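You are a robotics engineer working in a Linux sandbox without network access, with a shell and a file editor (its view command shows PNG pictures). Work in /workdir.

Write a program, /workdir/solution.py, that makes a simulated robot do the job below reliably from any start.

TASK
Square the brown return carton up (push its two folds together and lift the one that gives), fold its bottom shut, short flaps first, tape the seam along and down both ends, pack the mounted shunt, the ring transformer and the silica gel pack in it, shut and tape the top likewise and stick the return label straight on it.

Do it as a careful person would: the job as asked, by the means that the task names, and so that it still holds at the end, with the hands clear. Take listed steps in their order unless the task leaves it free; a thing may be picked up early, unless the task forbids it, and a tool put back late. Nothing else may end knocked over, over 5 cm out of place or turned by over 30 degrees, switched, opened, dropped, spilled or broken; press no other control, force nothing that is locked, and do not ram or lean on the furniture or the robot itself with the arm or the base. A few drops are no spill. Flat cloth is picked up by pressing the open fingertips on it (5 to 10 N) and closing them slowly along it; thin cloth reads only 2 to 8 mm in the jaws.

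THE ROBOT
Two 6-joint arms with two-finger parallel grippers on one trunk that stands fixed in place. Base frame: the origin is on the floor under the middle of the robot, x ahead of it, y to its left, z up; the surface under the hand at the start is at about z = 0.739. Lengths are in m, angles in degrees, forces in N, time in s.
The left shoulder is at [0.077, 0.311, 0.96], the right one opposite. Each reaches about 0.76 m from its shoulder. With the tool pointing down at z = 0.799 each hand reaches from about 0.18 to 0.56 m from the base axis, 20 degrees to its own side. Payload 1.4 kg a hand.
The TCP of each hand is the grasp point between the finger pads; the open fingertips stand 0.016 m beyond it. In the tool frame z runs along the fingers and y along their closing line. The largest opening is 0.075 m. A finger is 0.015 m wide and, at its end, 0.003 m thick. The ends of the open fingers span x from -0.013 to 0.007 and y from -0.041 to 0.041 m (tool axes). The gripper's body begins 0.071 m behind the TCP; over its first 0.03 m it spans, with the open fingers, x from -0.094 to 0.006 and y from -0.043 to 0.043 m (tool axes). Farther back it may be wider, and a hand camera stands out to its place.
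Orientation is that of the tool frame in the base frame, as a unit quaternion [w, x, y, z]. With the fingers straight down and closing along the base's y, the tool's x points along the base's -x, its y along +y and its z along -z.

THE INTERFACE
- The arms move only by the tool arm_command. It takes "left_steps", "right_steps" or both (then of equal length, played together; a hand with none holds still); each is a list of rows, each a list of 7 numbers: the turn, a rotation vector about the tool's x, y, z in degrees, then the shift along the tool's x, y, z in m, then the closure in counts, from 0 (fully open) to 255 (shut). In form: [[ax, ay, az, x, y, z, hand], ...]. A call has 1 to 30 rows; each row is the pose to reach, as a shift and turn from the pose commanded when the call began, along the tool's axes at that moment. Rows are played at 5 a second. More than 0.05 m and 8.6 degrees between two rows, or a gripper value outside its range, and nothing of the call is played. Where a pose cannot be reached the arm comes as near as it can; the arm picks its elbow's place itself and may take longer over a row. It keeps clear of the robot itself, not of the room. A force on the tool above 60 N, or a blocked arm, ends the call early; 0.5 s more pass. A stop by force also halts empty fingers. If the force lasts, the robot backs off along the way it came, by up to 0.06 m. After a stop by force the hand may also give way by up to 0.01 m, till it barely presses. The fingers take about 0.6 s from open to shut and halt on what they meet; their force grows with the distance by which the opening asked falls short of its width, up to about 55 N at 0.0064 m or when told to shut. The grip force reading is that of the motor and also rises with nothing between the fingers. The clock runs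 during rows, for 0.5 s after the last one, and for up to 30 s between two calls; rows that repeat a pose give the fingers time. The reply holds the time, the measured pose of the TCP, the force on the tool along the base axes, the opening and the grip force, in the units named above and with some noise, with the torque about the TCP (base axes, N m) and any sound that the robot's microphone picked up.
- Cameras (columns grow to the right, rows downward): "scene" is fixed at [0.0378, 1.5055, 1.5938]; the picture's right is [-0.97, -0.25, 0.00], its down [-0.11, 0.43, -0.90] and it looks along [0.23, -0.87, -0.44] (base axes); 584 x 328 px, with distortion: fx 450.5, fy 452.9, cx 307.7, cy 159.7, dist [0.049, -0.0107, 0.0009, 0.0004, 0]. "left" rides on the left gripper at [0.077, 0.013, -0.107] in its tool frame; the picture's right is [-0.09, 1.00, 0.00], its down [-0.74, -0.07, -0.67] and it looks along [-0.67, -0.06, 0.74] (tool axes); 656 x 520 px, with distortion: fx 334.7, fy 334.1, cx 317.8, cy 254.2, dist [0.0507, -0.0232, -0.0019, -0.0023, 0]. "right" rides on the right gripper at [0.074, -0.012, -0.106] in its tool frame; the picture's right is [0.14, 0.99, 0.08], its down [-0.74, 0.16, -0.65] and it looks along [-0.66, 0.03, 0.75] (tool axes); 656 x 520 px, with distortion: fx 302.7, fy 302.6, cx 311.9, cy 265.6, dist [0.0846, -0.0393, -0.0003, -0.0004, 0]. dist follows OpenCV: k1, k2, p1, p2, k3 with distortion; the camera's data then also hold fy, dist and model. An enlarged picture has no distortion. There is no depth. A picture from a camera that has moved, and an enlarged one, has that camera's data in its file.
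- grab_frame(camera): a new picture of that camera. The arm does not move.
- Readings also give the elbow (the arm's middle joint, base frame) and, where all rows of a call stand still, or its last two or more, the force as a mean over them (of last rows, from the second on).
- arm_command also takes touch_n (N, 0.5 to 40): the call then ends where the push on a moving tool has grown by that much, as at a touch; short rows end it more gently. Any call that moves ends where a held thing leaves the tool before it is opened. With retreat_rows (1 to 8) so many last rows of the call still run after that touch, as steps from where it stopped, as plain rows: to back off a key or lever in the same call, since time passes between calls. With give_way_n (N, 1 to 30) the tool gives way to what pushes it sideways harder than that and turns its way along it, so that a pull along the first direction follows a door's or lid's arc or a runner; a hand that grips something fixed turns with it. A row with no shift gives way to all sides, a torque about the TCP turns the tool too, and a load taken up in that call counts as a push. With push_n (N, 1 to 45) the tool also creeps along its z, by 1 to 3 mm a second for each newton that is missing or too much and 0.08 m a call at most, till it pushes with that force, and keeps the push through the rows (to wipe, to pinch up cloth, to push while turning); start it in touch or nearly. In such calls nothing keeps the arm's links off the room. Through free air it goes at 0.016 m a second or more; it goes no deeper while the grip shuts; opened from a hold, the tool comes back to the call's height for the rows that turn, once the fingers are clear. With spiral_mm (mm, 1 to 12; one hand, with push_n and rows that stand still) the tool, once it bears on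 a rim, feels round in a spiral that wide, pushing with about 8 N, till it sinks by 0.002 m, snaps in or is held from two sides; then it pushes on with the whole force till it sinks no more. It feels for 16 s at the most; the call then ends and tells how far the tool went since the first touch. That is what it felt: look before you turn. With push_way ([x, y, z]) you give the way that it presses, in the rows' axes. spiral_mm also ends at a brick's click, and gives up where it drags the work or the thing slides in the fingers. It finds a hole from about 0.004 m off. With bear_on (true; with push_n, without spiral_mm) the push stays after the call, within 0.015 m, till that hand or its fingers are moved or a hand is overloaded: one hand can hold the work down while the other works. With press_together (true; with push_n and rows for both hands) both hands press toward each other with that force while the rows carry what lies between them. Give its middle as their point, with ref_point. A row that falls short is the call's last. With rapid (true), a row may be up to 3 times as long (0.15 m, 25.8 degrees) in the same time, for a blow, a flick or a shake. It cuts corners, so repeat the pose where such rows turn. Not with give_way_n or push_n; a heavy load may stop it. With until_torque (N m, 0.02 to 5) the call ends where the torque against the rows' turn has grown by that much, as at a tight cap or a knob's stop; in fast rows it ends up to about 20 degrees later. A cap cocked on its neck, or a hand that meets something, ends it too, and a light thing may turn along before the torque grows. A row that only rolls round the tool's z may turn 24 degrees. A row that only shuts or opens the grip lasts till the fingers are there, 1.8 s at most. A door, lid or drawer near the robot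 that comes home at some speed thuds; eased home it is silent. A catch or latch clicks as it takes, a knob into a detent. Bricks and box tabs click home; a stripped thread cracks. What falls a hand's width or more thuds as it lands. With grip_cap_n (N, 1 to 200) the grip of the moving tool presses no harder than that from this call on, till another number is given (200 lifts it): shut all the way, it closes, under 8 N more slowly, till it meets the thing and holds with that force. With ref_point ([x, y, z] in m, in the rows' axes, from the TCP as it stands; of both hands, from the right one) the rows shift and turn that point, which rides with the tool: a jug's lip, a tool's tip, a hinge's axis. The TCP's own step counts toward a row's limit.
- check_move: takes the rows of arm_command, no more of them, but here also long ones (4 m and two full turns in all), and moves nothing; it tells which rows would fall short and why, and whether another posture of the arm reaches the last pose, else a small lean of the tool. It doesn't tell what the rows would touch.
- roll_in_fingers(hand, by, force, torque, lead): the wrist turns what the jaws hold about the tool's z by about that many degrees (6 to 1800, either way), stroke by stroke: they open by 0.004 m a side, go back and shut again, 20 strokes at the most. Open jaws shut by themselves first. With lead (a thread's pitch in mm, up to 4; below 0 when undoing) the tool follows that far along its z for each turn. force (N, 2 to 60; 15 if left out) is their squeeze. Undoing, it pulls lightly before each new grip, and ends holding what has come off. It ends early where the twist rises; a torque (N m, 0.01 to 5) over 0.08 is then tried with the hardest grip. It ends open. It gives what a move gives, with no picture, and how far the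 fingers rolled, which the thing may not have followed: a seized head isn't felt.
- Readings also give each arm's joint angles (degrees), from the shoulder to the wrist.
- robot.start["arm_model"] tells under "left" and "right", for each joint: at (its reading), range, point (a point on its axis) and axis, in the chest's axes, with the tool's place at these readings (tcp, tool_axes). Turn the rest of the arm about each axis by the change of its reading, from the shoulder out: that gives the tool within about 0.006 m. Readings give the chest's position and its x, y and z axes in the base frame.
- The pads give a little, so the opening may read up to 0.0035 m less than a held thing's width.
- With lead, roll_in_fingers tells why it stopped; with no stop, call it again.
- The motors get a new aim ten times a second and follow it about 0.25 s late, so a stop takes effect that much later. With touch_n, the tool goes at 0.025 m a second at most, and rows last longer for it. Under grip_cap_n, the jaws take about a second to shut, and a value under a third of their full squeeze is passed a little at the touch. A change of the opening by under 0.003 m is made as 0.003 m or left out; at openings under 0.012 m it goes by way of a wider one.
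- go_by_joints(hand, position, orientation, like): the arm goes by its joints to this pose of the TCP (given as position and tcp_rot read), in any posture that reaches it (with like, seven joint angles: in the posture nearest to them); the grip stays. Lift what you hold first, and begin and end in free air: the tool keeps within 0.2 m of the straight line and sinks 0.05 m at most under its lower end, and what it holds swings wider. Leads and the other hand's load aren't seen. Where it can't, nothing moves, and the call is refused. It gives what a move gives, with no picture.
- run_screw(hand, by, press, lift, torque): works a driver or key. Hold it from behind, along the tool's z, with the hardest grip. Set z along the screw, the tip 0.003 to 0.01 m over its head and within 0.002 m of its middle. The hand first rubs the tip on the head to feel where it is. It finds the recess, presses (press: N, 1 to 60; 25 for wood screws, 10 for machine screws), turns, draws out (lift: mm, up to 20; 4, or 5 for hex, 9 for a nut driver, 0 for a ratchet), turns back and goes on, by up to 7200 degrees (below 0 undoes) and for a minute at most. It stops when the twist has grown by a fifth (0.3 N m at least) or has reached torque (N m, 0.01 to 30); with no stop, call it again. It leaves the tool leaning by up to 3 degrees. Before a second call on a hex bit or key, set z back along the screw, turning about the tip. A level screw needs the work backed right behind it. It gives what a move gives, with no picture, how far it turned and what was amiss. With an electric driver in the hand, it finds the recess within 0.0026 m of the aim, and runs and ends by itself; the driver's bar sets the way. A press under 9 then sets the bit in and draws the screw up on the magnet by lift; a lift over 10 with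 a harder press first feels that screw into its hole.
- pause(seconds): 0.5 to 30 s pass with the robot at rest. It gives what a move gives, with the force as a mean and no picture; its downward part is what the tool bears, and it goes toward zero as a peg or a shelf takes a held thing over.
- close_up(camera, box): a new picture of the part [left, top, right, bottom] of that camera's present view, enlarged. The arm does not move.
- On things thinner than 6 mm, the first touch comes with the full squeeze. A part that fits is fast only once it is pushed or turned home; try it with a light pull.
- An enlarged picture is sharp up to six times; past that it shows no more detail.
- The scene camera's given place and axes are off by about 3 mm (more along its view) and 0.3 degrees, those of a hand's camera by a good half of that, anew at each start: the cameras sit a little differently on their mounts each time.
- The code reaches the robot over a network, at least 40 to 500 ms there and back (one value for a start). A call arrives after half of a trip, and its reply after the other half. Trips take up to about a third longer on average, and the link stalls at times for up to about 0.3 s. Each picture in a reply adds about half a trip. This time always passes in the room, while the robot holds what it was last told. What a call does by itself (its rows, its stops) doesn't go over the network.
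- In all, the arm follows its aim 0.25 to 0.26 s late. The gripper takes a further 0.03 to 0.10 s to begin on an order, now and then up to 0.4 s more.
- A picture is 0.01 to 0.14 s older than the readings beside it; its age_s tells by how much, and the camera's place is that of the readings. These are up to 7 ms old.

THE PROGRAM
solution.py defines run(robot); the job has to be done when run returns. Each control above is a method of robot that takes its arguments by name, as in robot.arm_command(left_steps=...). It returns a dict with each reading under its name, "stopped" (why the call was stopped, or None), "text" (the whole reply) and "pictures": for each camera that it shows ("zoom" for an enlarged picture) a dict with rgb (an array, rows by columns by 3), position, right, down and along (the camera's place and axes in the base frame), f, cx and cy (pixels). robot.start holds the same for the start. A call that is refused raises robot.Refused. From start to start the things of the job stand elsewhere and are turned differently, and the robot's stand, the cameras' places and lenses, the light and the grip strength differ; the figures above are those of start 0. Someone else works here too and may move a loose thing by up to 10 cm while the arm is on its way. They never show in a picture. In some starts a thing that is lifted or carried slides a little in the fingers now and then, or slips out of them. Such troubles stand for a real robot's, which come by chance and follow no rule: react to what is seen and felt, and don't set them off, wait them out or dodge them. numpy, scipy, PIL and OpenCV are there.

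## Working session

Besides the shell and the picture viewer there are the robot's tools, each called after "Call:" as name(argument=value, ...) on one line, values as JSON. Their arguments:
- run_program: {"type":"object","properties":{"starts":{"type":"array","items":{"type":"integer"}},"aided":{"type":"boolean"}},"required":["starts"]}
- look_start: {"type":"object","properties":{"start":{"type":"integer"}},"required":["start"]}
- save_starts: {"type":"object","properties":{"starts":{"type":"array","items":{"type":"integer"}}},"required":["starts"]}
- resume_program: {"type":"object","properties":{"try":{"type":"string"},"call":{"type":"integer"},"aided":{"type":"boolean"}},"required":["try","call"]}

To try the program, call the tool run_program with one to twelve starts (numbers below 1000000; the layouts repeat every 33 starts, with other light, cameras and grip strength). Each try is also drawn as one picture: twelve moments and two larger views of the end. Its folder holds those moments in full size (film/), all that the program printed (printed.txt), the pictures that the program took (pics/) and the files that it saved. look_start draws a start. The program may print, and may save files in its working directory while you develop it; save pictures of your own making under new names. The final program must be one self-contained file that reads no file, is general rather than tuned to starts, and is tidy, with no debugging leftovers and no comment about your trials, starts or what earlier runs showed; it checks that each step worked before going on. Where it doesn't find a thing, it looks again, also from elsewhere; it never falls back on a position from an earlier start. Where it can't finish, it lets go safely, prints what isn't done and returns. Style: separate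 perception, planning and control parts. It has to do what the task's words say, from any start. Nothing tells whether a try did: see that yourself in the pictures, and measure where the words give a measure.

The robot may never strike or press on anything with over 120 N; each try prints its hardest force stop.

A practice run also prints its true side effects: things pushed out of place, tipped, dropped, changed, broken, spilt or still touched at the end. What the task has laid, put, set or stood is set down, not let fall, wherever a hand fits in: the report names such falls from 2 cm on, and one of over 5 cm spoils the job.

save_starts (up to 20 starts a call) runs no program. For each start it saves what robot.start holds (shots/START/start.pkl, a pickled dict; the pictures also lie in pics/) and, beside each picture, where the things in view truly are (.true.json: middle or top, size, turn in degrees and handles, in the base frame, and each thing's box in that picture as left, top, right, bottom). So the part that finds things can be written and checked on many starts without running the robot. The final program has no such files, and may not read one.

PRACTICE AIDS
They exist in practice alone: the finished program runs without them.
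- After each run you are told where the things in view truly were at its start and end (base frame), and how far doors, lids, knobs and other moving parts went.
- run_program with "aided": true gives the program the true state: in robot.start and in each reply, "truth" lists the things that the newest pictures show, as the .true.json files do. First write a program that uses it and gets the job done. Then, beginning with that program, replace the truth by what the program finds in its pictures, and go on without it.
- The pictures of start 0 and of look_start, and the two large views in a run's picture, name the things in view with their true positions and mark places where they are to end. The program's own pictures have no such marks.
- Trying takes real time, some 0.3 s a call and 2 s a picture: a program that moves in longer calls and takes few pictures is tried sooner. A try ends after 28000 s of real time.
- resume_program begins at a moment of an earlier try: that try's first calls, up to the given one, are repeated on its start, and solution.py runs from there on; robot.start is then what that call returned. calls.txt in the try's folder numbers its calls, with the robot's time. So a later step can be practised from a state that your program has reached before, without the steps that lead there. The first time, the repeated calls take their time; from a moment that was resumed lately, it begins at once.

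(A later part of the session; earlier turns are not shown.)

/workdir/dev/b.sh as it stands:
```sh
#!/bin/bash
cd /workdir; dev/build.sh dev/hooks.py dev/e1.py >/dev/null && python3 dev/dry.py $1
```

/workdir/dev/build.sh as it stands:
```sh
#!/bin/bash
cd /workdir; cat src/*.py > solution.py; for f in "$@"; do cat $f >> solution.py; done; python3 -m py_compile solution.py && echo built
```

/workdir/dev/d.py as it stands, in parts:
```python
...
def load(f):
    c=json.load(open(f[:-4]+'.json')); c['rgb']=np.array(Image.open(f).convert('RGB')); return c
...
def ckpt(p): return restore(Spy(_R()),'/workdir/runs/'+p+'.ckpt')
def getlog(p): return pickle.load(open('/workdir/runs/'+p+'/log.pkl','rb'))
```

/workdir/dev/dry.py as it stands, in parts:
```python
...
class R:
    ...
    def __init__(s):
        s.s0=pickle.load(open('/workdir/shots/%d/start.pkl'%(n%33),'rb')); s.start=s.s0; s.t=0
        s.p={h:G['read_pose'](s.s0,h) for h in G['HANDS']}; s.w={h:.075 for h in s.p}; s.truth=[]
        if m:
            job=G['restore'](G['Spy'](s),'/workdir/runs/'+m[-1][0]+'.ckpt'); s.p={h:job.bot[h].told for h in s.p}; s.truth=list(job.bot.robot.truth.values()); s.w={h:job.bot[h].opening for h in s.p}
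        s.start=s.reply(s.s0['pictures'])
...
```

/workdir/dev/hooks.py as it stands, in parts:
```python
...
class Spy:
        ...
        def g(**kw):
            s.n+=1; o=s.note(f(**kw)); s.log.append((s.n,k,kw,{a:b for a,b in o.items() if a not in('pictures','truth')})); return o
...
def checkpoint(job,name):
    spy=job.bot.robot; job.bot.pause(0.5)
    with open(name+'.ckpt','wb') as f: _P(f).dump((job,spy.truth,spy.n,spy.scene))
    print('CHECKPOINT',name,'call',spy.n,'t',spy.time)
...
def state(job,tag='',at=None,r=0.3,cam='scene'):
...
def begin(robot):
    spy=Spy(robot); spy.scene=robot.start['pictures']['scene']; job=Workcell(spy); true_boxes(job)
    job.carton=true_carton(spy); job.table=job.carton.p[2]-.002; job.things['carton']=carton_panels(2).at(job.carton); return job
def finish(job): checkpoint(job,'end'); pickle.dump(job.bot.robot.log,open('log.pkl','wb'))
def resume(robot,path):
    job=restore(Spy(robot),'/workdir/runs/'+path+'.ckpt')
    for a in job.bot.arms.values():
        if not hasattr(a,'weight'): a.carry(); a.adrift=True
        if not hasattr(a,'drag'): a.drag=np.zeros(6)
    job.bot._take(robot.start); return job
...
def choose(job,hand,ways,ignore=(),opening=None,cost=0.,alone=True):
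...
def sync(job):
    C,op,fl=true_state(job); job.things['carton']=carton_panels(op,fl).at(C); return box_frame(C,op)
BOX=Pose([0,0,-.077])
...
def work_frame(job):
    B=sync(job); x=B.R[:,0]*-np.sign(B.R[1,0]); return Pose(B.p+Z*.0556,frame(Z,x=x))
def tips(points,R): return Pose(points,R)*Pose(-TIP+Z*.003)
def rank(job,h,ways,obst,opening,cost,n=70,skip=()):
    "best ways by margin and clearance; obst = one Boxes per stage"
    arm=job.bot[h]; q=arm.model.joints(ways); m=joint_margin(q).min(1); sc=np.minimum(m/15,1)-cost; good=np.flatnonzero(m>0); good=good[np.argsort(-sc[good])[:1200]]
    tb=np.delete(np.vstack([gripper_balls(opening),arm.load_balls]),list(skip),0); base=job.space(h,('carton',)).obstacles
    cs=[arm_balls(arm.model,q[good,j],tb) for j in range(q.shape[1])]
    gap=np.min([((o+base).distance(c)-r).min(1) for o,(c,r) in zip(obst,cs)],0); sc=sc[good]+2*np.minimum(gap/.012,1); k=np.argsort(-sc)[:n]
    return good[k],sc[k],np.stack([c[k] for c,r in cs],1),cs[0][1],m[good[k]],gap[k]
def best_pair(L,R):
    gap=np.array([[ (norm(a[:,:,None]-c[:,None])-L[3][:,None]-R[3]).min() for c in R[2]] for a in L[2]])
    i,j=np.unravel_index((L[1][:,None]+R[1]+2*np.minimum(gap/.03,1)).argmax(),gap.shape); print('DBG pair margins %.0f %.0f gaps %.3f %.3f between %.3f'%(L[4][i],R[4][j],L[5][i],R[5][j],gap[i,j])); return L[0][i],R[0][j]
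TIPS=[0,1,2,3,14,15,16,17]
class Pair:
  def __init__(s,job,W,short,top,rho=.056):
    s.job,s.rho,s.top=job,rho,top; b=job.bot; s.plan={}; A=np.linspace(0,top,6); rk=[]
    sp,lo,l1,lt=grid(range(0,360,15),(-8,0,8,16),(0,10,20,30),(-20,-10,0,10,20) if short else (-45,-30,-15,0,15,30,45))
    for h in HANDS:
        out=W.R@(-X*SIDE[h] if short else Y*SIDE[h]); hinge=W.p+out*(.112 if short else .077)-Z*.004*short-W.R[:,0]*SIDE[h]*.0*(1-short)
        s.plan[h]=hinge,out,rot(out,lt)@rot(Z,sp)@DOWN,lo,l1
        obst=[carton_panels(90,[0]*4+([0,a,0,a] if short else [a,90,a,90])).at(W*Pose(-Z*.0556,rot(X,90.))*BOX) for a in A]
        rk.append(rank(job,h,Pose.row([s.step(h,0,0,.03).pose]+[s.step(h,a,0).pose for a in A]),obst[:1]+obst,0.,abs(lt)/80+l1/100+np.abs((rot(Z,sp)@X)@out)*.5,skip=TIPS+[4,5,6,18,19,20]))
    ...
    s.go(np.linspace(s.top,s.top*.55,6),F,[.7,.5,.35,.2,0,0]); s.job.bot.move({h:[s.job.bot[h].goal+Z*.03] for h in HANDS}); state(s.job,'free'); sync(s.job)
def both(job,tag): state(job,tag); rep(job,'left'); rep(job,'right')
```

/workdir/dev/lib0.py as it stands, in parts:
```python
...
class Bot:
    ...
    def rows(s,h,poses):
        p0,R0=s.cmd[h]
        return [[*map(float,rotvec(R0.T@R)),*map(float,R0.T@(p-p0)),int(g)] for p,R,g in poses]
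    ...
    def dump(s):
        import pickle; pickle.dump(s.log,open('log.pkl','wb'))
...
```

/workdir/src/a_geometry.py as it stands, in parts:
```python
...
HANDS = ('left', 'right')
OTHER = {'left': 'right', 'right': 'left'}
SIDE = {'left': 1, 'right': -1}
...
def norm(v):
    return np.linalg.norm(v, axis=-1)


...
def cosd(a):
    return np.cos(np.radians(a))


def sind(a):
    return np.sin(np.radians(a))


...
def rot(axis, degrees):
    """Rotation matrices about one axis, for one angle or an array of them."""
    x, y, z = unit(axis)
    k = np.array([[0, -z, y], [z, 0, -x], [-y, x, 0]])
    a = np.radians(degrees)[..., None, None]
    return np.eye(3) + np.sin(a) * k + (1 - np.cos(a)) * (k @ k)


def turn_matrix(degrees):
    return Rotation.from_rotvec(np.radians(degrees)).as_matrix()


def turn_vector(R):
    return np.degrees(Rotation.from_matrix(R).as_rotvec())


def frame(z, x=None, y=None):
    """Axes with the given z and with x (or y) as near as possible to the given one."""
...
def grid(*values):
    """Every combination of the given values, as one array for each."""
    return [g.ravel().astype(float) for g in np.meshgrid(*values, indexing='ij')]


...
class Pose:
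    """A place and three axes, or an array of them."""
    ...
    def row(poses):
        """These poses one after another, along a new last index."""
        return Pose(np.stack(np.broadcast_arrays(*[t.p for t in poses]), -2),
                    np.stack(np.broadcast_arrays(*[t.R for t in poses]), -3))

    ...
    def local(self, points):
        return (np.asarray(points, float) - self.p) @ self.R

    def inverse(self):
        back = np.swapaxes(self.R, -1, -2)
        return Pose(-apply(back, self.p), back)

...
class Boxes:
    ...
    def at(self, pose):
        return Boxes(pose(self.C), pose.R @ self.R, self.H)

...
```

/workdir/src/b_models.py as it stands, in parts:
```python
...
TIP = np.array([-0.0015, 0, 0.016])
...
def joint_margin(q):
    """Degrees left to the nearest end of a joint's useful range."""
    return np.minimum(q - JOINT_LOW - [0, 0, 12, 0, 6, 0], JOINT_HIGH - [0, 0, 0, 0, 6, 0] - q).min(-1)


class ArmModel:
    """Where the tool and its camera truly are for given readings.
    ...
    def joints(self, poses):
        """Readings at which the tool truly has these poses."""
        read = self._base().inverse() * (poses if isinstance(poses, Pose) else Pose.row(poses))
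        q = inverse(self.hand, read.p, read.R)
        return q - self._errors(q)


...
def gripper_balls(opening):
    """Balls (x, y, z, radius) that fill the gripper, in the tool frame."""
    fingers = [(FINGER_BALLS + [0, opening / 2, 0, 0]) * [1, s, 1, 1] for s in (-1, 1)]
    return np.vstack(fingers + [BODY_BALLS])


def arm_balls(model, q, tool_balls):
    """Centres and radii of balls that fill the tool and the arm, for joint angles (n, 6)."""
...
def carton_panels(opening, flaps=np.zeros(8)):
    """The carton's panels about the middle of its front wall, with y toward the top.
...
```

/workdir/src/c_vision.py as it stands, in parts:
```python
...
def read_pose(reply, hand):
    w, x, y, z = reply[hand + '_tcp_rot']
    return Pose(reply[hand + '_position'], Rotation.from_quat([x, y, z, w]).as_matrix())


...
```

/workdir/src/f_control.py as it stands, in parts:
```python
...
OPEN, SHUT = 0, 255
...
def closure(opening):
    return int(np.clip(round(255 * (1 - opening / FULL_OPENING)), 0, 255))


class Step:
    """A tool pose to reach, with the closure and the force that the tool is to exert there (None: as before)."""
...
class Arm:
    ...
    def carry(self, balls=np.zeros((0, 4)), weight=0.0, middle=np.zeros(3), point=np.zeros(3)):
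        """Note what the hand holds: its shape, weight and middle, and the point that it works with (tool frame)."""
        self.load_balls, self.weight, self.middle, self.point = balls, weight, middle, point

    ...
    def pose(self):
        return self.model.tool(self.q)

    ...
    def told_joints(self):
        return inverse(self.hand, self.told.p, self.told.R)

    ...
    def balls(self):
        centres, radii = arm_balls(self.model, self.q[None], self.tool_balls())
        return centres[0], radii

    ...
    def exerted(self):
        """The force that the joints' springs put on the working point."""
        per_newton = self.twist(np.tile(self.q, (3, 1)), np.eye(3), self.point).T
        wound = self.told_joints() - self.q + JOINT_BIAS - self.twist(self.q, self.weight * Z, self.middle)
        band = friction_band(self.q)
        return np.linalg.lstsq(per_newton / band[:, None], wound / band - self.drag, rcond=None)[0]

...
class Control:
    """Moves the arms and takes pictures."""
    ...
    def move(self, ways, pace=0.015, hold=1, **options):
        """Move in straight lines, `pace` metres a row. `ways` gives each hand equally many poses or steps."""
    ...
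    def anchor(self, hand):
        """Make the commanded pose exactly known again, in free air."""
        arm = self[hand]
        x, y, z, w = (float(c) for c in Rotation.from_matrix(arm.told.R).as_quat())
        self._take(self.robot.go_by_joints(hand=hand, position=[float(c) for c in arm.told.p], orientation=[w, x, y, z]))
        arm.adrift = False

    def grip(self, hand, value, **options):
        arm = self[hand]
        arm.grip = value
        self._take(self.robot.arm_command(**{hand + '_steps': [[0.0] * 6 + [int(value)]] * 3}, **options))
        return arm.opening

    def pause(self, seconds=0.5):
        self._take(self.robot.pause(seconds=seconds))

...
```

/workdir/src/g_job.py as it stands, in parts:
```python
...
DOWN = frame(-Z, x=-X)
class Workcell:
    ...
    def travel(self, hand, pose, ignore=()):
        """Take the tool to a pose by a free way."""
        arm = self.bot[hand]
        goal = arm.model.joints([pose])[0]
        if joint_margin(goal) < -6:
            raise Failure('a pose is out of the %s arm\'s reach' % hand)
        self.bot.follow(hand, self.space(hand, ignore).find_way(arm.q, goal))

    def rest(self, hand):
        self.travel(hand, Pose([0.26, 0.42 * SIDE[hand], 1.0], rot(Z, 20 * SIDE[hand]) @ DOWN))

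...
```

```bash
cd /workdir
python3 - <<'E'
s=open('dev/hooks.py').read()
a=s.index('class Pair:'); b=s.index('def both')
s=s[:a]+'''def pinch_up(job,h,panel,toward):
    "pinch a standing flap from above near its end"
    b=job.bot; P=job.things['carton']; c=P.C[panel]; x=P.R[panel][:,0]; x=x*np.sign(x@toward); up=P.R[panel][:,1]; up=up*np.sign(up[2]); n=np.cross(up,x)
    sg,ln,d=grid((0,180),range(-20,51,10),(.05,.07,.085)); G=Pose(c+up*.02+d[:,None]*x,rot(n,ln)@frame(-up,y=n)@rot(Z,sg)); ways=Pose.row([G+Z*.05,G])
    job.things['rest']=P[[k for k in range(12) if k!=panel]]; k=choose(job,h,ways,('carton',),.04,abs(ln-25)/60+abs(d-.085)*10); del job.things['rest']; print('DBG hold',sg[k],ln[k],d[k])
    b[h].carry(); b.grip(h,closure(.04)); job.travel(h,ways[k][0]); b.go(h,G[k],pace=.01); print(b.grip(h,SHUT))
def unpinch(job,h):
    b=job.bot; b.grip(h,closure(.035)); b[h].carry(); b.go(h,Step(b[h].goal+Z*.05,force=0*X))
class Pair:
  def __init__(s,job,W,short,top,rho=.06,hands=HANDS):
    s.job,s.rho,s.top,s.hands=job,rho,top,hands; b=job.bot; s.plan={}; A=np.linspace(0,top,6); rk=[]
    sp,lo,l1,lt=grid(range(0,360,15),(-10,0,10,20),(-15,-5,5,15,25),(-20,-10,0,10,20) if short else (-45,-30,-15,0,15,30,45))
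    s.holder=OTHER[hands[0]] if len(hands)==1 else None
    for h in hands:
        out=W.R@(-X*SIDE[h] if short else Y*SIDE[h]); hinge=W.p+out*(.112 if short else .077)-Z*.004*short
        s.plan[h]=hinge,out,rot(out,lt)@rot(Z,sp)@DOWN,lo,l1
        obst=[carton_panels(90,[0]*4+([0,a,0,a] if short else [a,90,a,90])).at(W*Pose(-Z*.0556,rot(X,90.))*BOX) for a in A]
        rk.append(rank(job,h,Pose.row([s.step(h,0,0,0,.03).pose]+[s.step(h,a,0,0).pose for a in A]),obst[:1]+obst,0.,abs(lt)/80+abs(lo-l1)/100+abs(lo-12)/100+np.abs((rot(Z,sp)@X)@out)*.5,skip=TIPS+[4,5,6,18,19,20]))
    if s.holder:
        c,r=b[s.holder].balls(); rk.append(([0],np.zeros(1),c[None,None],r,[0],[0])); s.H0=b[s.holder].pose; s.Hg=b[s.holder].goal; b[s.holder].carry(point=s.H0.local(hinge+.04*Z))
    for h,k in zip(hands,best_pair(*rk)):
        hinge,out,R,_,_=s.plan[h]; s.plan[h]=hinge,out,R[k],lo[k],l1[k]; print('DBG',sp[k],lo[k],l1[k],lt[k])
    for h in hands: b.grip(h,SHUT); b[h].carry(point=TIP); job.travel(h,s.step(h,0,0,0,.03).pose)
  def step(s,h,a,F,af,off=.006):
    hinge,out,R,lo,l1=s.plan[h]; u,n=Z*cosd(a)-out*sind(a),Z*sind(a)+out*cosd(a)
    return Step(tips(hinge+s.rho*u+off*n,rot(np.cross(Z,out),lo+(l1-lo)*(a/s.top))@R),force=-F*(Z*sind(af)+out*cosd(af)))
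  def read(s,h):
    hinge,out=s.plan[h][:2]; arm=s.job.bot[h]
    if s.holder: hinge=hinge+(s.job.bot[s.holder].pose.p-s.H0.p)*[1,1,0]
    d=arm.pose(TIP-Z*.003)-hinge; x,z=-d@out,d[2]; r=max(np.hypot(x,z),.01); a=np.degrees(np.arctan2(x,z)+np.arcsin(.006/r))
    return a,r,-arm.exerted()@(Z*sind(a)+out*cosd(a))
  def go(s,rows,**kw):
    ways={h:[s.step(h,*r) for r in rows[h]] for h in s.hands}
    if s.holder: ways[s.holder]=[Step(s.Hg,force=-t.force*[1,1,0]) for t in ways[s.hands[0]]]
    s.job.bot.move(ways,pace=.008,**kw)
  def bend(s,F0,fmax=16):
    F={h:F0 for h in s.hands}; s.go({h:[(0,0,0),(15,F0*.8,5)] for h in s.hands}); want={h:15 for h in s.hands}
    for i in range(20):
        R={h:s.read(h) for h in s.hands}; tag=str([(round(want[h]),round(F[h],1),*np.round(np.multiply(R[h],[1,1e3,1])).astype(int).tolist()) for h in s.hands])
        state(s.job,tag) if i%3==2 else print(tag)
        if min(R[h][0] for h in s.hands)>s.top-4 or min(R[h][1] for h in s.hands)<.025 or min(F.values())>=fmax: break
        for h in s.hands: F[h]=float(np.clip(F[h]+.13*(want[h]-R[h][0]),2,fmax)); want[h]=min(R[h][0]+17,s.top)
        s.go({h:[((R[h][0]+want[h])/2,F[h],R[h][0]),(want[h],F[h],(R[h][0]+want[h])/2)] for h in s.hands})
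    state(s.job,'bent'); return F
  def release(s,F):
    s.go({h:[(a,k*F[h],a) for a,k in zip(np.linspace(s.top,s.top*.55,6),[.7,.5,.35,.2,0,0])] for h in s.hands}); s.job.bot.move({h:[s.job.bot[h].goal+Z*.03] for h in s.hands})
    if s.holder: unpinch(s.job,s.holder)
    state(s.job,'free'); sync(s.job)
'''+s[b:]
open('dev/hooks.py','w').write(s)
open('dev/tail.py','w').write('''
_run=run
def run(robot):
    import traceback
    try: _run(robot)
    except Exception as e:
        if os.getcwd()=='/tmp/dry': raise
        print('ERROR',repr(e),[(f.name,f.lineno) for f in traceback.extract_tb(e.__traceback__)][1:7])
''')
E
sed -i 's#dev/e1.py >#dev/e1.py dev/tail.py >#' dev/b.sh
cat > dev/e1.py <<'E'
def run(robot):
    job=resume(robot,'033_start9/end'); b=job.bot
    for h in ('right','left'):
        if h=='left': job.rest(h)
        state(job); W=work_frame(job); pinch_up(job,OTHER[h],4,W.R[:,0]*SIDE[h])
        p=Pair(job,W,1,152,hands=(h,)); F=p.bend(4.5); b.pause(3); p.release(F)
        checkpoint(job,h)
    job.rest('left'); job.rest('right')
    W=work_frame(job); p=Pair(job,W,0,93,.055); F=p.bend(6); b.pause(3); p.release(F)
    finish(job)
E
time dev/b.sh
```

```text
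CHOOSE left 15 of 48 margin 17.9 gap 0.042 [[47.0, 19.0, 72.0, 70.0, 98.0, -20.0], [47.0, 17.0, 85.0, 58.0, 98.0, -20.0]]
DBG hold 180.0 20.0 0.05
DBG pair margins 12 0 gaps 0.002 0.000 between 0.014
DBG 90.0 20.0 15.0 20.0
CHOOSE right 48 of 48 margin 15.5 gap 0.028 [[31.0, 19.0, 73.0, 72.0, 65.0, -86.0], [31.0, 18.0, 86.0, 61.0, 65.0, -85.0]]
DBG hold 180.0 20.0 0.07
DBG pair margins 15 0 gaps 0.012 0.000 between 0.032
DBG 285.0 20.0 5.0 0.0
DBG pair margins 9 23 gaps 0.011 0.019 between 0.029
DBG 300.0 -10.0 15.0 -30.0
DBG 135.0 20.0 25.0 -15.0
DRY OK t=108
real	0m9.771s
user	0m9.082s
sys	0m0.220s
```

Call:
resume_program(try="runs/033_start9", call=124, aided=true)

```text
start 9: the program ran to its end; ended at 362 s after 30 calls; force stops 0; side effects: none; picture: runs/037_start9/film.png
truly, at the start (base frame, m): brown return carton middle [0.489, 0.125, 0.747], turned -80.0 degrees; mounted shunt middle [0.491, 0.417, 0.76], turned -88.0 degrees; brown return carton inside top [0.441, 0.117, 0.824], turned -80.0 degrees; ring transformer middle [0.707, 0.185, 0.764], turned -98.0 degrees; silica gel pack middle [0.705, 0.329, 0.761], turned 49.0 degrees; return label middle [0.583, -0.429, 0.821], turned -127.0 degrees; brown return carton back bottom flap middle [0.423, -0.038, 0.757], turned to 0.0 degrees (shut 90.0, open 0.0); brown return carton left bottom flap middle [0.395, 0.145, 0.754], turned to 0.0 degrees (shut 90.0, open 0.0); brown return carton front bottom flap middle [0.397, 0.109, 0.747], turned to 0.0 degrees (shut 90.0, open 0.0); brown return carton back wall middle [0.515, -0.022, 0.757], turned to 178.0 degrees (shut 90.0, open 0.0); brown return carton left wall middle [0.483, 0.16, 0.754], turned to 2.0 degrees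 (shut 90.0, open 0.0); brown return carton left top flap middle [0.572, 0.175, 0.754], turned to 0.0 degrees (shut 90.0, open 0.0); brown return carton back top flap middle [0.608, -0.006, 0.757], turned to 0.0 degrees (shut 90.0, open 0.0); brown return carton front top flap middle [0.582, 0.142, 0.747], turned to 0.0 degrees (shut 90.0, open 0.0); red tape gun middle [0.594, -0.266, 0.775], turned -14.0 degrees
truly, at the end (base frame, m): brown return carton middle [0.381, 0.233, 0.877], turned -62.0 degrees; mounted shunt middle [0.491, 0.418, 0.76], turned -88.0 degrees; ring transformer middle [0.707, 0.185, 0.764], turned -98.0 degrees; silica gel pack middle [0.705, 0.329, 0.761], turned 49.0 degrees; return label middle [0.583, -0.429, 0.821], turned -127.0 degrees; brown return carton left bottom flap middle [0.404, 0.348, 0.967], turned to -1.1 degrees (shut 90.0, open 0.0); brown return carton left wall middle [0.404, 0.347, 0.877], turned to 72.7 degrees (shut 90.0, open 0.0); brown return carton front bottom flap middle [0.382, 0.234, 0.971], turned to 1.3 degrees (shut 90.0, open 0.0); brown return carton right bottom flap middle [0.508, 0.15, 0.967], turned to 1.1 degrees (shut 90.0, open 0.0); brown return carton left top flap middle [0.405, 0.346, 0.787], turned to 1.3 degrees (shut 90.0, open 0.0); brown return carton right wall middle [0.508, 0.149, 0.877], turned to 72.7 degrees (shut 90.0, open 0.0); brown return carton front top flap middle [0.38, 0.233, 0.783], turned to -0.7 degrees (shut 90.0, open 0.0); brown return carton back bottom flap middle [0.531, 0.263, 0.971], turned to 0.1 degrees (shut 90.0, open 0.0); red tape gun middle [0.594, -0.266, 0.775], turned -14.0 degrees; brown return carton back wall middle [0.531, 0.263, 0.877],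 turned to 107.3 degrees (shut 90.0, open 0.0); brown return carton right top flap middle [0.508, 0.149, 0.787], turned to 0.0 degrees (shut 90.0, open 0.0)
truly, parts that move: brown return carton back bottom flap turns from 90 (shut) to 0 (open) degrees: 0 at the start, 0 to 0.1 on the way, 0.1 at the end; brown return carton left bottom flap turns from 90 (shut) to 0 (open) degrees: 0 at the start, -1.1 to 0.4 on the way, -1.1 at the end; brown return carton front bottom flap turns from 90 (shut) to 0 (open) degrees: 0 at the start, -1.2 to 2.6 on the way, 1.3 at the end; brown return carton back wall turns from 90 (shut) to 0 (open) degrees: 178 at the start, 74.7 to 178 on the way, 107.3 at the end; brown return carton left wall turns from 90 (shut) to 0 (open) degrees: 2 at the start, 2 to 105.3 on the way, 72.7 at the end; brown return carton left top flap turns from 90 (shut) to 0 (open) degrees: 0 at the start, 0 to 1.3 on the way, 1.3 at the end; brown return carton back top flap turns from 90 (shut) to 0 (open) degrees: 0 at the start, 0 to 2.1 on the way, 1.3 at the end; brown return carton front top flap turns from 90 (shut) to 0 (open) degrees: 0 at the start, -2 to 1.4 on the way, -0.7 at the end
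ach, approached as far as the arm can row 1 (row 1: the arm would meet the other arm; short by 0.009 m and 2.0 degrees)
NOTE 137 right hand out of reach, approached as far as the arm can row 1 (row 1: the arm would meet the other arm; short by 0.019 m and 3.0 degrees)
[(46, 9.3, 29, 61, 12)]
NOTE 138 left hand out of reach, approached as far as the arm can row 1 (row 1: the arm would meet the other arm; short by 0.01 m and 2.0 degrees)
NOTE 138 right hand out of reach, approached as far as the arm can row 1 (row 1: the arm would meet the other arm; short by 0.018 m and 3.0 degrees)
STATE [(46, 11.5, 29, 61, 14)] [0.384, -0.017, 0.877] -49.0 90 Bb=0.1 Fb=-1.1 Lb=0.4 Rb=13.7 Ft=0.9 Lt=0.0 Rt=-0.0 Bw=75.6 Lw=104.4 Rw=104.4
NOTE 140 left hand out of reach, approached as far as the arm can row 1 (row 1: the arm would meet the other arm; short by 0.01 m and 3.0 degrees)
NOTE 140 right hand out of reach, approached as far as the arm can row 1 (row 1: the arm would meet the other arm; short by 0.017 m and 3.0 degrees)
[(46, 13.7, 29, 61, 16)]
NOTE 141 left hand out of reach, approached as far as the arm can row 1 (row 1: the arm would meet the other arm; short by 0.012 m and 3.0 degrees)
NOTE 141 right hand out of reach, approached as far as the arm can row 1 (row 1: the arm would meet the other arm; short by 0.016 m and 3.0 degrees)
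[(46, 15.9, 29, 61, 18)]
NOTE 142 stops so far 1
STOP 142 stopped in row 4 (left hand): the arm was blocked (arm near the other arm); the commanded pose is now the measured one
STATE [(46, 16.0, 23, 60, 18)] [0.383, -0.016, 0.877] -49.0 90 Bb=0.1 Fb=-1.1 Lb=0.4 Rb=10.0 Ft=0.8 Lt=0.0 Rt=-0.0 Bw=74.8 Lw=105.2 Rw=105.2
STATE bent [0.383, -0.016, 0.877] -49.0 90 Bb=0.1 Fb=-1.1 Lb=0.4 Rb=10.0 Ft=0.8 Lt=0.0 Rt=-0.0 Bw=74.8 Lw=105.2 Rw=105.2
NOTE 145 stops so far 1
NOTE 146 stops so far 1
NOTE 147 stops so far 1
NOTE 148 stops so far 1
NOTE 149 stops so far 1
STATE free [0.338, 0.039, 0.877] -42.0 90 Bb=0.1 Fb=1.3 Lb=0.4 Rb=1.2 Ft=-1.0 Lt=0.0 Rt=-0.0 Bw=107.8 Lw=72.2 Rw=72.2
NOTE 151 stops so far 1
CHECKPOINT right call 151 t 357.9
NOTE 152 left hand out of reach, approached as far as the arm can row 2 (row 2: joint 4 at its end (1 is at the shoulder); short by 0.02 m and 6.0 degrees)
NOTE 152 stops so far 1
NOTE 153 stops so far 1
STATE  [0.381, 0.233, 0.877] -62.0 90 Bb=0.1 Fb=1.3 Lb=-1.1 Rb=1.1 Ft=-0.7 Lt=1.3 Bw=107.3 Lw=72.7 Rw=72.7
ERROR Failure('nothing reachable for right: -33.8') [('run', 1200), ('pinch_up', 1151), ('choose', 1076)]
```

```bash
cd /workdir; head -14 runs/037_start9/printed.txt | cut -c1-190
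```

```text
STATE  [0.38, -0.018, 0.877] -49.0 90 Bb=0.1 Fb=0.0 Lb=0.4 Rb=0.0 Bt=0.0 Ft=1.4 Rt=-0.0 Bw=94.9 Lw=85.1 Rw=85.1
DBG hold 180.0 30.0 0.05
0.0026
DBG pair margins 13 0 gaps 0.002 0.000 between 0.012
DBG 105.0 0.0 15.0 20.0
[(15, 4.5, 23, 61, 2)]
[(40, 3.5, 28, 61, 5)]
NOTE 134 left hand out of reach, approached as far as the arm can row 1 (row 1: the arm would meet the other arm; short by 0.009 m and 2.0 degrees)
NOTE 134 right hand out of reach, approached as far as the arm can row 1 (row 1: the arm would meet the other arm; short by 0.02 m and 4.0 degrees)
STATE [(45, 5.0, 28, 61, 7)] [0.383, -0.017, 0.877] -49.0 90 Bb=0.1 Fb=-1.0 Lb=0.4 Rb=13.5 Ft=1.1 Lt=0.0 Rt=-0.0 Bw=76.1 Lw=103.9 Rw=103.9
NOTE 136 left hand out of reach, approached as far as the arm can row 1 (row 1: the arm would meet the other arm; short by 0.008 m and 2.0 degrees)
NOTE 136 right hand out of reach, approached as far as the arm can row 1 (row 1: the arm would meet the other arm; short by 0.019 m and 3.0 degrees)
[(45, 7.2, 29, 61, 10)]
NOTE 137 left hand out of reach, approached as far as the arm can row 1 (row 1: the arm would meet the other arm; short by 0.009 m and 2.0 degrees)
```

```bash
cd /workdir
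cat > dev/e1.py <<'E'
def run(robot):
    spy=Spy(robot); b=Control(spy); rng=np.random.default_rng(0); data=[]
    for h in HANDS: b.anchor(h); b[h].model.x[:]=0
    def gap(q,w):
        (a,ra),(c,rc)=[arm_balls(b[h].model,q[h],gripper_balls(w[h])) for h in HANDS]
        return (norm(a[:,:,None]-c[:,None])-ra[:,None]-rc).min((1,2))
    while len(data)<150:
        c=np.array([rng.uniform(.35,.45),0,.95]); w={h:rng.choice([0,.075]) for h in HANDS}; s=np.linspace(.2,0,101)
        P={h:Pose(c+rng.normal(size=3)*[.03,0,.04]+s[:,None]*Y*SIDE[h],rot(X,-SIDE[h]*rng.uniform(0,75))@rot(Y,-rng.uniform(0,30))@rot(Z,rng.uniform(-180,180))@DOWN) for h in HANDS}
        q={h:b[h].model.joints(P[h]) for h in HANDS}; g=gap(q,w); k=int(np.argmax(g<.095))
        if k==0 or k>70 or min(joint_margin(q[h][k:k+30]).min() for h in HANDS)<5: continue
        rows={h+'_steps':[[*map(float,turn_vector(b[h].told.R.T@p.R)),*map(float,b[h].told.local(p.p)),closure(w[h])] for p in P[h][k:k+30]] for h in HANDS}
        try: t=robot.check_move(**rows)['text']
        except robot.Refused as e: t='REFUSED '+str(e)
        data.append((t,{h:q[h][k:k+30] for h in HANDS},w,g[k:k+30]))
    print(data[0][0][:500]); pickle.dump(data,open('keep.pkl','wb'))
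E
dev/build.sh dev/hooks.py dev/e1.py dev/tail.py
```

```text
built
```

Call:
run_program(starts=[9], aided=true)

```text
start 9: the program ran to its end; ended at 49 s after 152 calls; force stops 0; side effects: none; picture: runs/038_start9/film.png
truly, at the start (base frame, m): brown return carton middle [0.489, 0.125, 0.747], turned -80.0 degrees; mounted shunt middle [0.491, 0.417, 0.76], turned -88.0 degrees; brown return carton inside top [0.441, 0.117, 0.824], turned -80.0 degrees; ring transformer middle [0.707, 0.185, 0.764], turned -98.0 degrees; silica gel pack middle [0.705, 0.329, 0.761], turned 49.0 degrees; return label middle [0.583, -0.429, 0.821], turned -127.0 degrees; brown return carton back bottom flap middle [0.423, -0.038, 0.757], turned to 0.0 degrees (shut 90.0, open 0.0); brown return carton left bottom flap middle [0.395, 0.145, 0.754], turned to 0.0 degrees (shut 90.0, open 0.0); brown return carton front bottom flap middle [0.397, 0.109, 0.747], turned to 0.0 degrees (shut 90.0, open 0.0); brown return carton back wall middle [0.515, -0.022, 0.757], turned to 178.0 degrees (shut 90.0, open 0.0); brown return carton left wall middle [0.483, 0.16, 0.754], turned to 2.0 degrees (shut 90.0, open 0.0); brown return carton left top flap middle [0.572, 0.175, 0.754], turned to 0.0 degrees (shut 90.0, open 0.0); brown return carton back top flap middle [0.608, -0.006, 0.757], turned to 0.0 degrees (shut 90.0, open 0.0); brown return carton front top flap middle [0.582, 0.142, 0.747], turned to 0.0 degrees (shut 90.0, open 0.0); red tape gun middle [0.594, -0.266, 0.775], turned -14.0 degrees
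truly, at the end (base frame, m): brown return carton middle [0.489, 0.125, 0.747], turned -80.0 degrees; mounted shunt middle [0.491, 0.417, 0.76], turned -88.0 degrees; brown return carton inside top [0.441, 0.117, 0.824], turned -80.0 degrees; ring transformer middle [0.707, 0.185, 0.764], turned -98.0 degrees; silica gel pack middle [0.705, 0.329, 0.761], turned 49.0 degrees; return label middle [0.583, -0.429, 0.821], turned -127.0 degrees; brown return carton back bottom flap middle [0.423, -0.038, 0.757], turned to 0.0 degrees (shut 90.0, open 0.0); brown return carton left bottom flap middle [0.395, 0.145, 0.754], turned to 0.0 degrees (shut 90.0, open 0.0); brown return carton front bottom flap middle [0.397, 0.109, 0.747], turned to 0.0 degrees (shut 90.0, open 0.0); brown return carton back wall middle [0.515, -0.022, 0.757], turned to 178.0 degrees (shut 90.0, open 0.0); brown return carton left wall middle [0.483, 0.16, 0.754], turned to 2.0 degrees (shut 90.0, open 0.0); brown return carton left top flap middle [0.572, 0.175, 0.754], turned to 0.0 degrees (shut 90.0, open 0.0); brown return carton back top flap middle [0.608, -0.006, 0.757], turned to 0.0 degrees (shut 90.0, open 0.0); brown return carton front top flap middle [0.582, 0.142, 0.747], turned to 0.0 degrees (shut 90.0, open 0.0); red tape gun middle [0.594, -0.266, 0.775], turned -14.0 degrees
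truly, parts that move: brown return carton back bottom flap turns from 90 (shut) to 0 (open) degrees: 0 at the start, 0 to 0 on the way, 0 at the end; brown return carton left bottom flap turns from 90 (shut) to 0 (open) degrees: 0 at the start, 0 to 0 on the way, 0 at the end; brown return carton front bottom flap turns from 90 (shut) to 0 (open) degrees: 0 at the start, 0 to 0 on the way, 0 at the end; brown return carton back wall turns from 90 (shut) to 0 (open) degrees: 178 at the start, 178 to 178 on the way, 178 at the end; brown return carton left wall turns from 90 (shut) to 0 (open) degrees: 2 at the start, 2 to 2 on the way, 2 at the end; brown return carton left top flap turns from 90 (shut) to 0 (open) degrees: 0 at the start, 0 to 0 on the way, 0 at the end; brown return carton back top flap turns from 90 (shut) to 0 (open) degrees: 0 at the start, 0 to 0 on the way, 0 at the end; brown return carton front top flap turns from 90 (shut) to 0 (open) degrees: 0 at the start, 0 to 0 on the way, 0 at the end
every row is in reach
```

```bash
cd /workdir && cat > dev/t.py <<'E'
exec(open('/workdir/dev/d.py').read())
D=pickle.load(open('runs/038_start9/keep.pkl','rb'))
import collections
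print(collections.Counter(re.sub(r'[\d.]+','#',d[0])[:130] for d in D).most_common(6))
print([d[0][:400] for d in D if 'other arm' in d[0]][:1])
E
python3 dev/t.py
```

```text
[('every row is in reach', 150)]
[]
```

```bash
cd /workdir && cat > dev/e1.py <<'E'
def run(robot):
    job=begin(robot); b=job.bot; rng=np.random.default_rng(0); data=[]
    for h in HANDS: b.anchor(h); b[h].model.x[:]=0
    job.rest('right')
    def gap(q,w):
        (a,ra),(c,rc)=[arm_balls(b[h].model,q[h],gripper_balls(w[h])) for h in HANDS]
        return (norm(a[:,:,None]-c[:,None])-ra[:,None]-rc).min((1,2))
    for n,(ln,sp) in enumerate(((10,0),(70,0),(30,90),(20,-90),(50,30),(0,-40))):
      c=np.array([.42,0,.95]); w={'left':.075*(n%2),'right':.075*(n//3)}; job.travel('left',Pose(c,rot(X,-float(ln))@rot(Y,-15.)@rot(Z,float(sp))@DOWN))
      for h in HANDS: b.grip(h,closure(w[h]))
      while len(data)<30*(n+1):
        s=np.linspace(.4,0,101); h='right'
        P=Pose(c+rng.normal(size=3)*[.04,0,.06]-s[:,None]*Y,rot(X,rng.uniform(0,80))@rot(Y,-rng.uniform(0,30))@rot(Z,rng.uniform(-180,180))@DOWN)
        q={h:b[h].model.joints(P),'left':b['left'].q[None]}; g=gap(q,w); k=int(np.argmax(g<.095))
        if k==0 or k>70 or joint_margin(q[h][k:k+30]).min()<5: continue
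        rows={h+'_steps':[[*map(float,turn_vector(b[h].told.R.T@p.R)),*map(float,b[h].told.local(p.p)),closure(w[h])] for p in P[k:k+30]]}
        try: t=robot.check_move(**rows)['text']
        except robot.Refused as e: t='REFUSED '+str(e)
        data.append((t,q[h][k:k+30],b['left'].q,b['left'].told_joints(),w,g[k:k+30]))
    pickle.dump(data,open('keep.pkl','wb'))
E
sed -i 's/    def go_by_joints.*/&\n    def check_move(s,**k): return s.reply()/' dev/dry.py; dev/b.sh 9
```

```text
  File "solution.py", line 1220, in run
    try: _run(robot)
  File "solution.py", line 1197, in run
    job=begin(robot); b=job.bot; rng=np.random.default_rng(0); data=[]
  File "solution.py", line 1045, in begin
    job.carton=true_carton(spy); job.table=job.carton.p[2]-.002; job.things['carton']=carton_panels(2).at(job.carton); return job
  File "solution.py", line 1031, in true_carton
    T=spy.truth['brown return carton']; return Pose(T['centre'],rot(Z,T['yaw']))
KeyError: 'brown return carton'
```

```bash
cd /workdir && python3 - <<'E'
s=open('dev/dry.py').read()
s=s.replace("s.truth=[]\n","s.truth=[t for f in __import__('glob').glob('/workdir/shots/%d/pics/*.true.json'%(n%33)) for t in __import__('json').load(open(f))['things']]\n")
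open('dev/dry.py','w').write(s)
E
timeout 100 dev/b.sh 9
```

```text
  File "solution.py", line 1220, in run
    try: _run(robot)
  File "solution.py", line 1204, in run
    c=np.array([.42,0,.95]); w={'left':.075*(n%2),'right':.075*(n//3)}; job.travel('left',Pose(c,rot(X,-float(ln))@rot(Y,-15.)@rot(Z,float(sp))@DOWN))
  File "solution.py", line 952, in travel
    raise Failure('a pose is out of the %s arm\'s reach' % hand)
sol.Failure: a pose is out of the left arm's reach
```

```bash
cd /workdir && sed -i 's/(30,90),(20,-90)/(30,50),(20,-90)/; s/(50,30)/(50,-130)/' dev/e1.py; timeout 100 dev/b.sh 9
```

```text
DRY OK t=45
```

Call:
run_program(starts=[9], aided=true)

```text
start 9: the program ran to its end; ended at 104 s after 201 calls; force stops 0; side effects: none; picture: runs/039_start9/film.png
truly, at the start (base frame, m): brown return carton middle [0.489, 0.125, 0.747], turned -80.0 degrees; mounted shunt middle [0.491, 0.417, 0.76], turned -88.0 degrees; brown return carton inside top [0.441, 0.117, 0.824], turned -80.0 degrees; ring transformer middle [0.707, 0.185, 0.764], turned -98.0 degrees; silica gel pack middle [0.705, 0.329, 0.761], turned 49.0 degrees; return label middle [0.583, -0.429, 0.821], turned -127.0 degrees; brown return carton back bottom flap middle [0.423, -0.038, 0.757], turned to 0.0 degrees (shut 90.0, open 0.0); brown return carton left bottom flap middle [0.395, 0.145, 0.754], turned to 0.0 degrees (shut 90.0, open 0.0); brown return carton front bottom flap middle [0.397, 0.109, 0.747], turned to 0.0 degrees (shut 90.0, open 0.0); brown return carton back wall middle [0.515, -0.022, 0.757], turned to 178.0 degrees (shut 90.0, open 0.0); brown return carton left wall middle [0.483, 0.16, 0.754], turned to 2.0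 degrees (shut 90.0, open 0.0); brown return carton left top flap middle [0.572, 0.175, 0.754], turned to 0.0 degrees (shut 90.0, open 0.0); brown return carton back top flap middle [0.608, -0.006, 0.757], turned to 0.0 degrees (shut 90.0, open 0.0); brown return carton front top flap middle [0.582, 0.142, 0.747], turned to 0.0 degrees (shut 90.0, open 0.0); red tape gun middle [0.594, -0.266, 0.775], turned -14.0 degrees
truly, at the end (base frame, m): brown return carton middle [0.489, 0.125, 0.747], turned -80.0 degrees; mounted shunt middle [0.491, 0.417, 0.76], turned -88.0 degrees; brown return carton inside top [0.441, 0.117, 0.824], turned -80.0 degrees; ring transformer middle [0.707, 0.185, 0.764], turned -98.0 degrees; silica gel pack middle [0.705, 0.329, 0.761], turned 49.0 degrees; return label middle [0.583, -0.429, 0.821], turned -127.0 degrees; brown return carton back bottom flap middle [0.423, -0.038, 0.757], turned to 0.0 degrees (shut 90.0, open 0.0); brown return carton right bottom flap middle [0.433, -0.072, 0.75], turned to -0.0 degrees (shut 90.0, open 0.0); brown return carton back wall middle [0.515, -0.022, 0.757], turned to 178.0 degrees (shut 90.0, open 0.0); brown return carton front bottom flap middle [0.397, 0.109, 0.747], turned to 0.0 degrees (shut 90.0, open 0.0); brown return carton right wall middle [0.521, -0.057, 0.75], turned to 2.0 degrees (shut 90.0, open 0.0); brown return carton left bottom flap middle [0.395, 0.145, 0.754], turned to 0.0 degrees (shut 90.0, open 0.0); brown return carton left wall middle [0.483, 0.16, 0.754], turned to 2.0 degrees (shut 90.0, open 0.0); brown return carton back top flap middle [0.608, -0.006, 0.757], turned to 0.0 degrees (shut 90.0, open 0.0); brown return carton right top flap middle [0.61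, -0.041, 0.75], turned to -0.0 degrees (shut 90.0, open 0.0); brown return carton front top flap middle [0.582, 0.142, 0.747], turned to 0.0 degrees (shut 90.0, open 0.0)
truly, parts that move: brown return carton back bottom flap turns from 90 (shut) to 0 (open) degrees: 0 at the start, 0 to 0 on the way, 0 at the end; brown return carton left bottom flap turns from 90 (shut) to 0 (open) degrees: 0 at the start, 0 to 0 on the way, 0 at the end; brown return carton front bottom flap turns from 90 (shut) to 0 (open) degrees: 0 at the start, 0 to 0 on the way, 0 at the end; brown return carton back wall turns from 90 (shut) to 0 (open) degrees: 178 at the start, 178 to 178 on the way, 178 at the end; brown return carton left wall turns from 90 (shut) to 0 (open) degrees: 2 at the start, 2 to 2 on the way, 2 at the end; brown return carton left top flap turns from 90 (shut) to 0 (open) degrees: 0 at the start, 0 to 0 on the way, 0 at the end; brown return carton back top flap turns from 90 (shut) to 0 (open) degrees: 0 at the start, 0 to 0 on the way, 0 at the end; brown return carton front top flap turns from 90 (shut) to 0 (open) degrees: 0 at the start, 0 to 0 on the way, 0 at the end
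```

```bash
cd /workdir && sed -i 's/038_/039_/' dev/t.py; python3 dev/t.py
```

```text
[('every row is in reach', 161), ('right hand would fall short: row # (row #: the arm would meet the other arm; short by # m and # degrees; no clear posture reaches ', 6), ('right hand would fall short: row #, #, #, #, #, #, # (row #: the arm would meet the other arm; short by # m and # degrees; no clea', 3), ('right hand would fall short: row #, # (row #: the arm would meet the other arm; short by # m and # degrees; no clear posture reach', 3), ('right hand would fall short: row #, #, #, #, #, # (row #: the arm would meet the other arm; short by # m and # degrees; no clear p', 2), ('right hand would fall short: row #, #, #, # (row #: the arm would meet the other arm; short by # m and # degrees; no clear posture', 1)]
['right hand would fall short: row 24, 25, 26, 27, 28, 29, 30 (row 24: the arm would meet the other arm; short by 0.005 m and 0.0 degrees; no clear posture reaches the last pose from here; it does with the tool turned by [8.0, 11.0, 5.0] degrees about the base axes)']
```

```bash
cd /workdir && cat > dev/t.py <<'E'
exec(open('/workdir/dev/d.py').read())
D=pickle.load(open('runs/039_start9/keep.pkl','rb')); M={h:ArmModel(h,None) for h in HANDS}
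for h in HANDS: M[h].x[:]=0
def who(qr,ql,w):
    (a,ra),(c,rc)=arm_balls(M['left'],ql[None],gripper_balls(w['left'])),arm_balls(M['right'],qr[None],gripper_balls(w['right']))
    g=norm(a[0][:,None]-c[0])-ra[:,None]-rc; i,j=np.unravel_index(g.argmin(),g.shape); return round(g.min()*1e3),int(i),int(j)
print([who(qr[int(re.search(r'row (\d+)',t).group(1))-1],ql,w) for t,qr,ql,qt,w,g in D if 'other' in t])
print(sorted(who(qr[g.argmin()],ql,w) for t,qr,ql,qt,w,g in D if 'other' not in t)[:25])
job=ckpt('033_start9/end'); told={h:job.bot[h].told for h in HANDS}
for n,k,kw,o in getlog('037_start9'):
    if k=='arm_command':
        for h in HANDS:
            if h+'_steps' in kw: r=kw[h+'_steps'][-1]; told[h]=told[h]*Pose(r[3:6],turn_matrix(r[:3]))
        w={h:o[h+'_grip_width'] for h in HANDS}; f=lambda P:who(inverse('right',P['right'].p,P['right'].R),inverse('left',P['left'].p,P['left'].R),w)
        if 130<n<143: print(n,f(told),f({h:read_pose(o,h) for h in HANDS}))
E
python3 dev/t.py
```

```text
[(1, 31, 39), (-4, 47, 13), (-3, 37, 20), (-3, 10, 36), (-8, 34, 9), (-3, 4, 13), (-21, 28, 39), (8, 47, 47), (95, 34, 0), (6, 47, 27), (8, 47, 39), (12, 13, 49), (-12, 3, 37), (2, 47, 23), (-9, 12, 18), (6, 13, 27), (0, 50, 13), (13, 47, 47), (-5, 13, 20)]
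[(-23, 31, 46), (-22, 23, 46), (-19, 31, 27), (-19, 46, 39), (-18, 13, 25), (-18, 39, 27), (-17, 13, 23), (-17, 46, 47), (-16, 13, 46), (-16, 38, 26), (-16, 39, 46), (-15, 38, 13), (-14, 2, 13), (-14, 2, 37), (-14, 7, 37), (-14, 39, 17), (-13, 10, 39), (-12, 0, 27), (-12, 27, 27), (-12, 28, 22), (-12, 28, 26), (-11, 19, 24), (-11, 38, 15), (-11, 46, 48), (-10, 5, 27)]Traceback (most recent call last):
  File "/workdir/dev/t.py", line 10, in <module>
    for n,k,kw,o in getlog('037_start9'):
                    ~~~~~~^^^^^^^^^^^^^^
  File "<string>", line 24, in getlog
FileNotFoundError: [Errno 2] No such file or directory: '/workdir/runs/037_start9/log.pkl'
```

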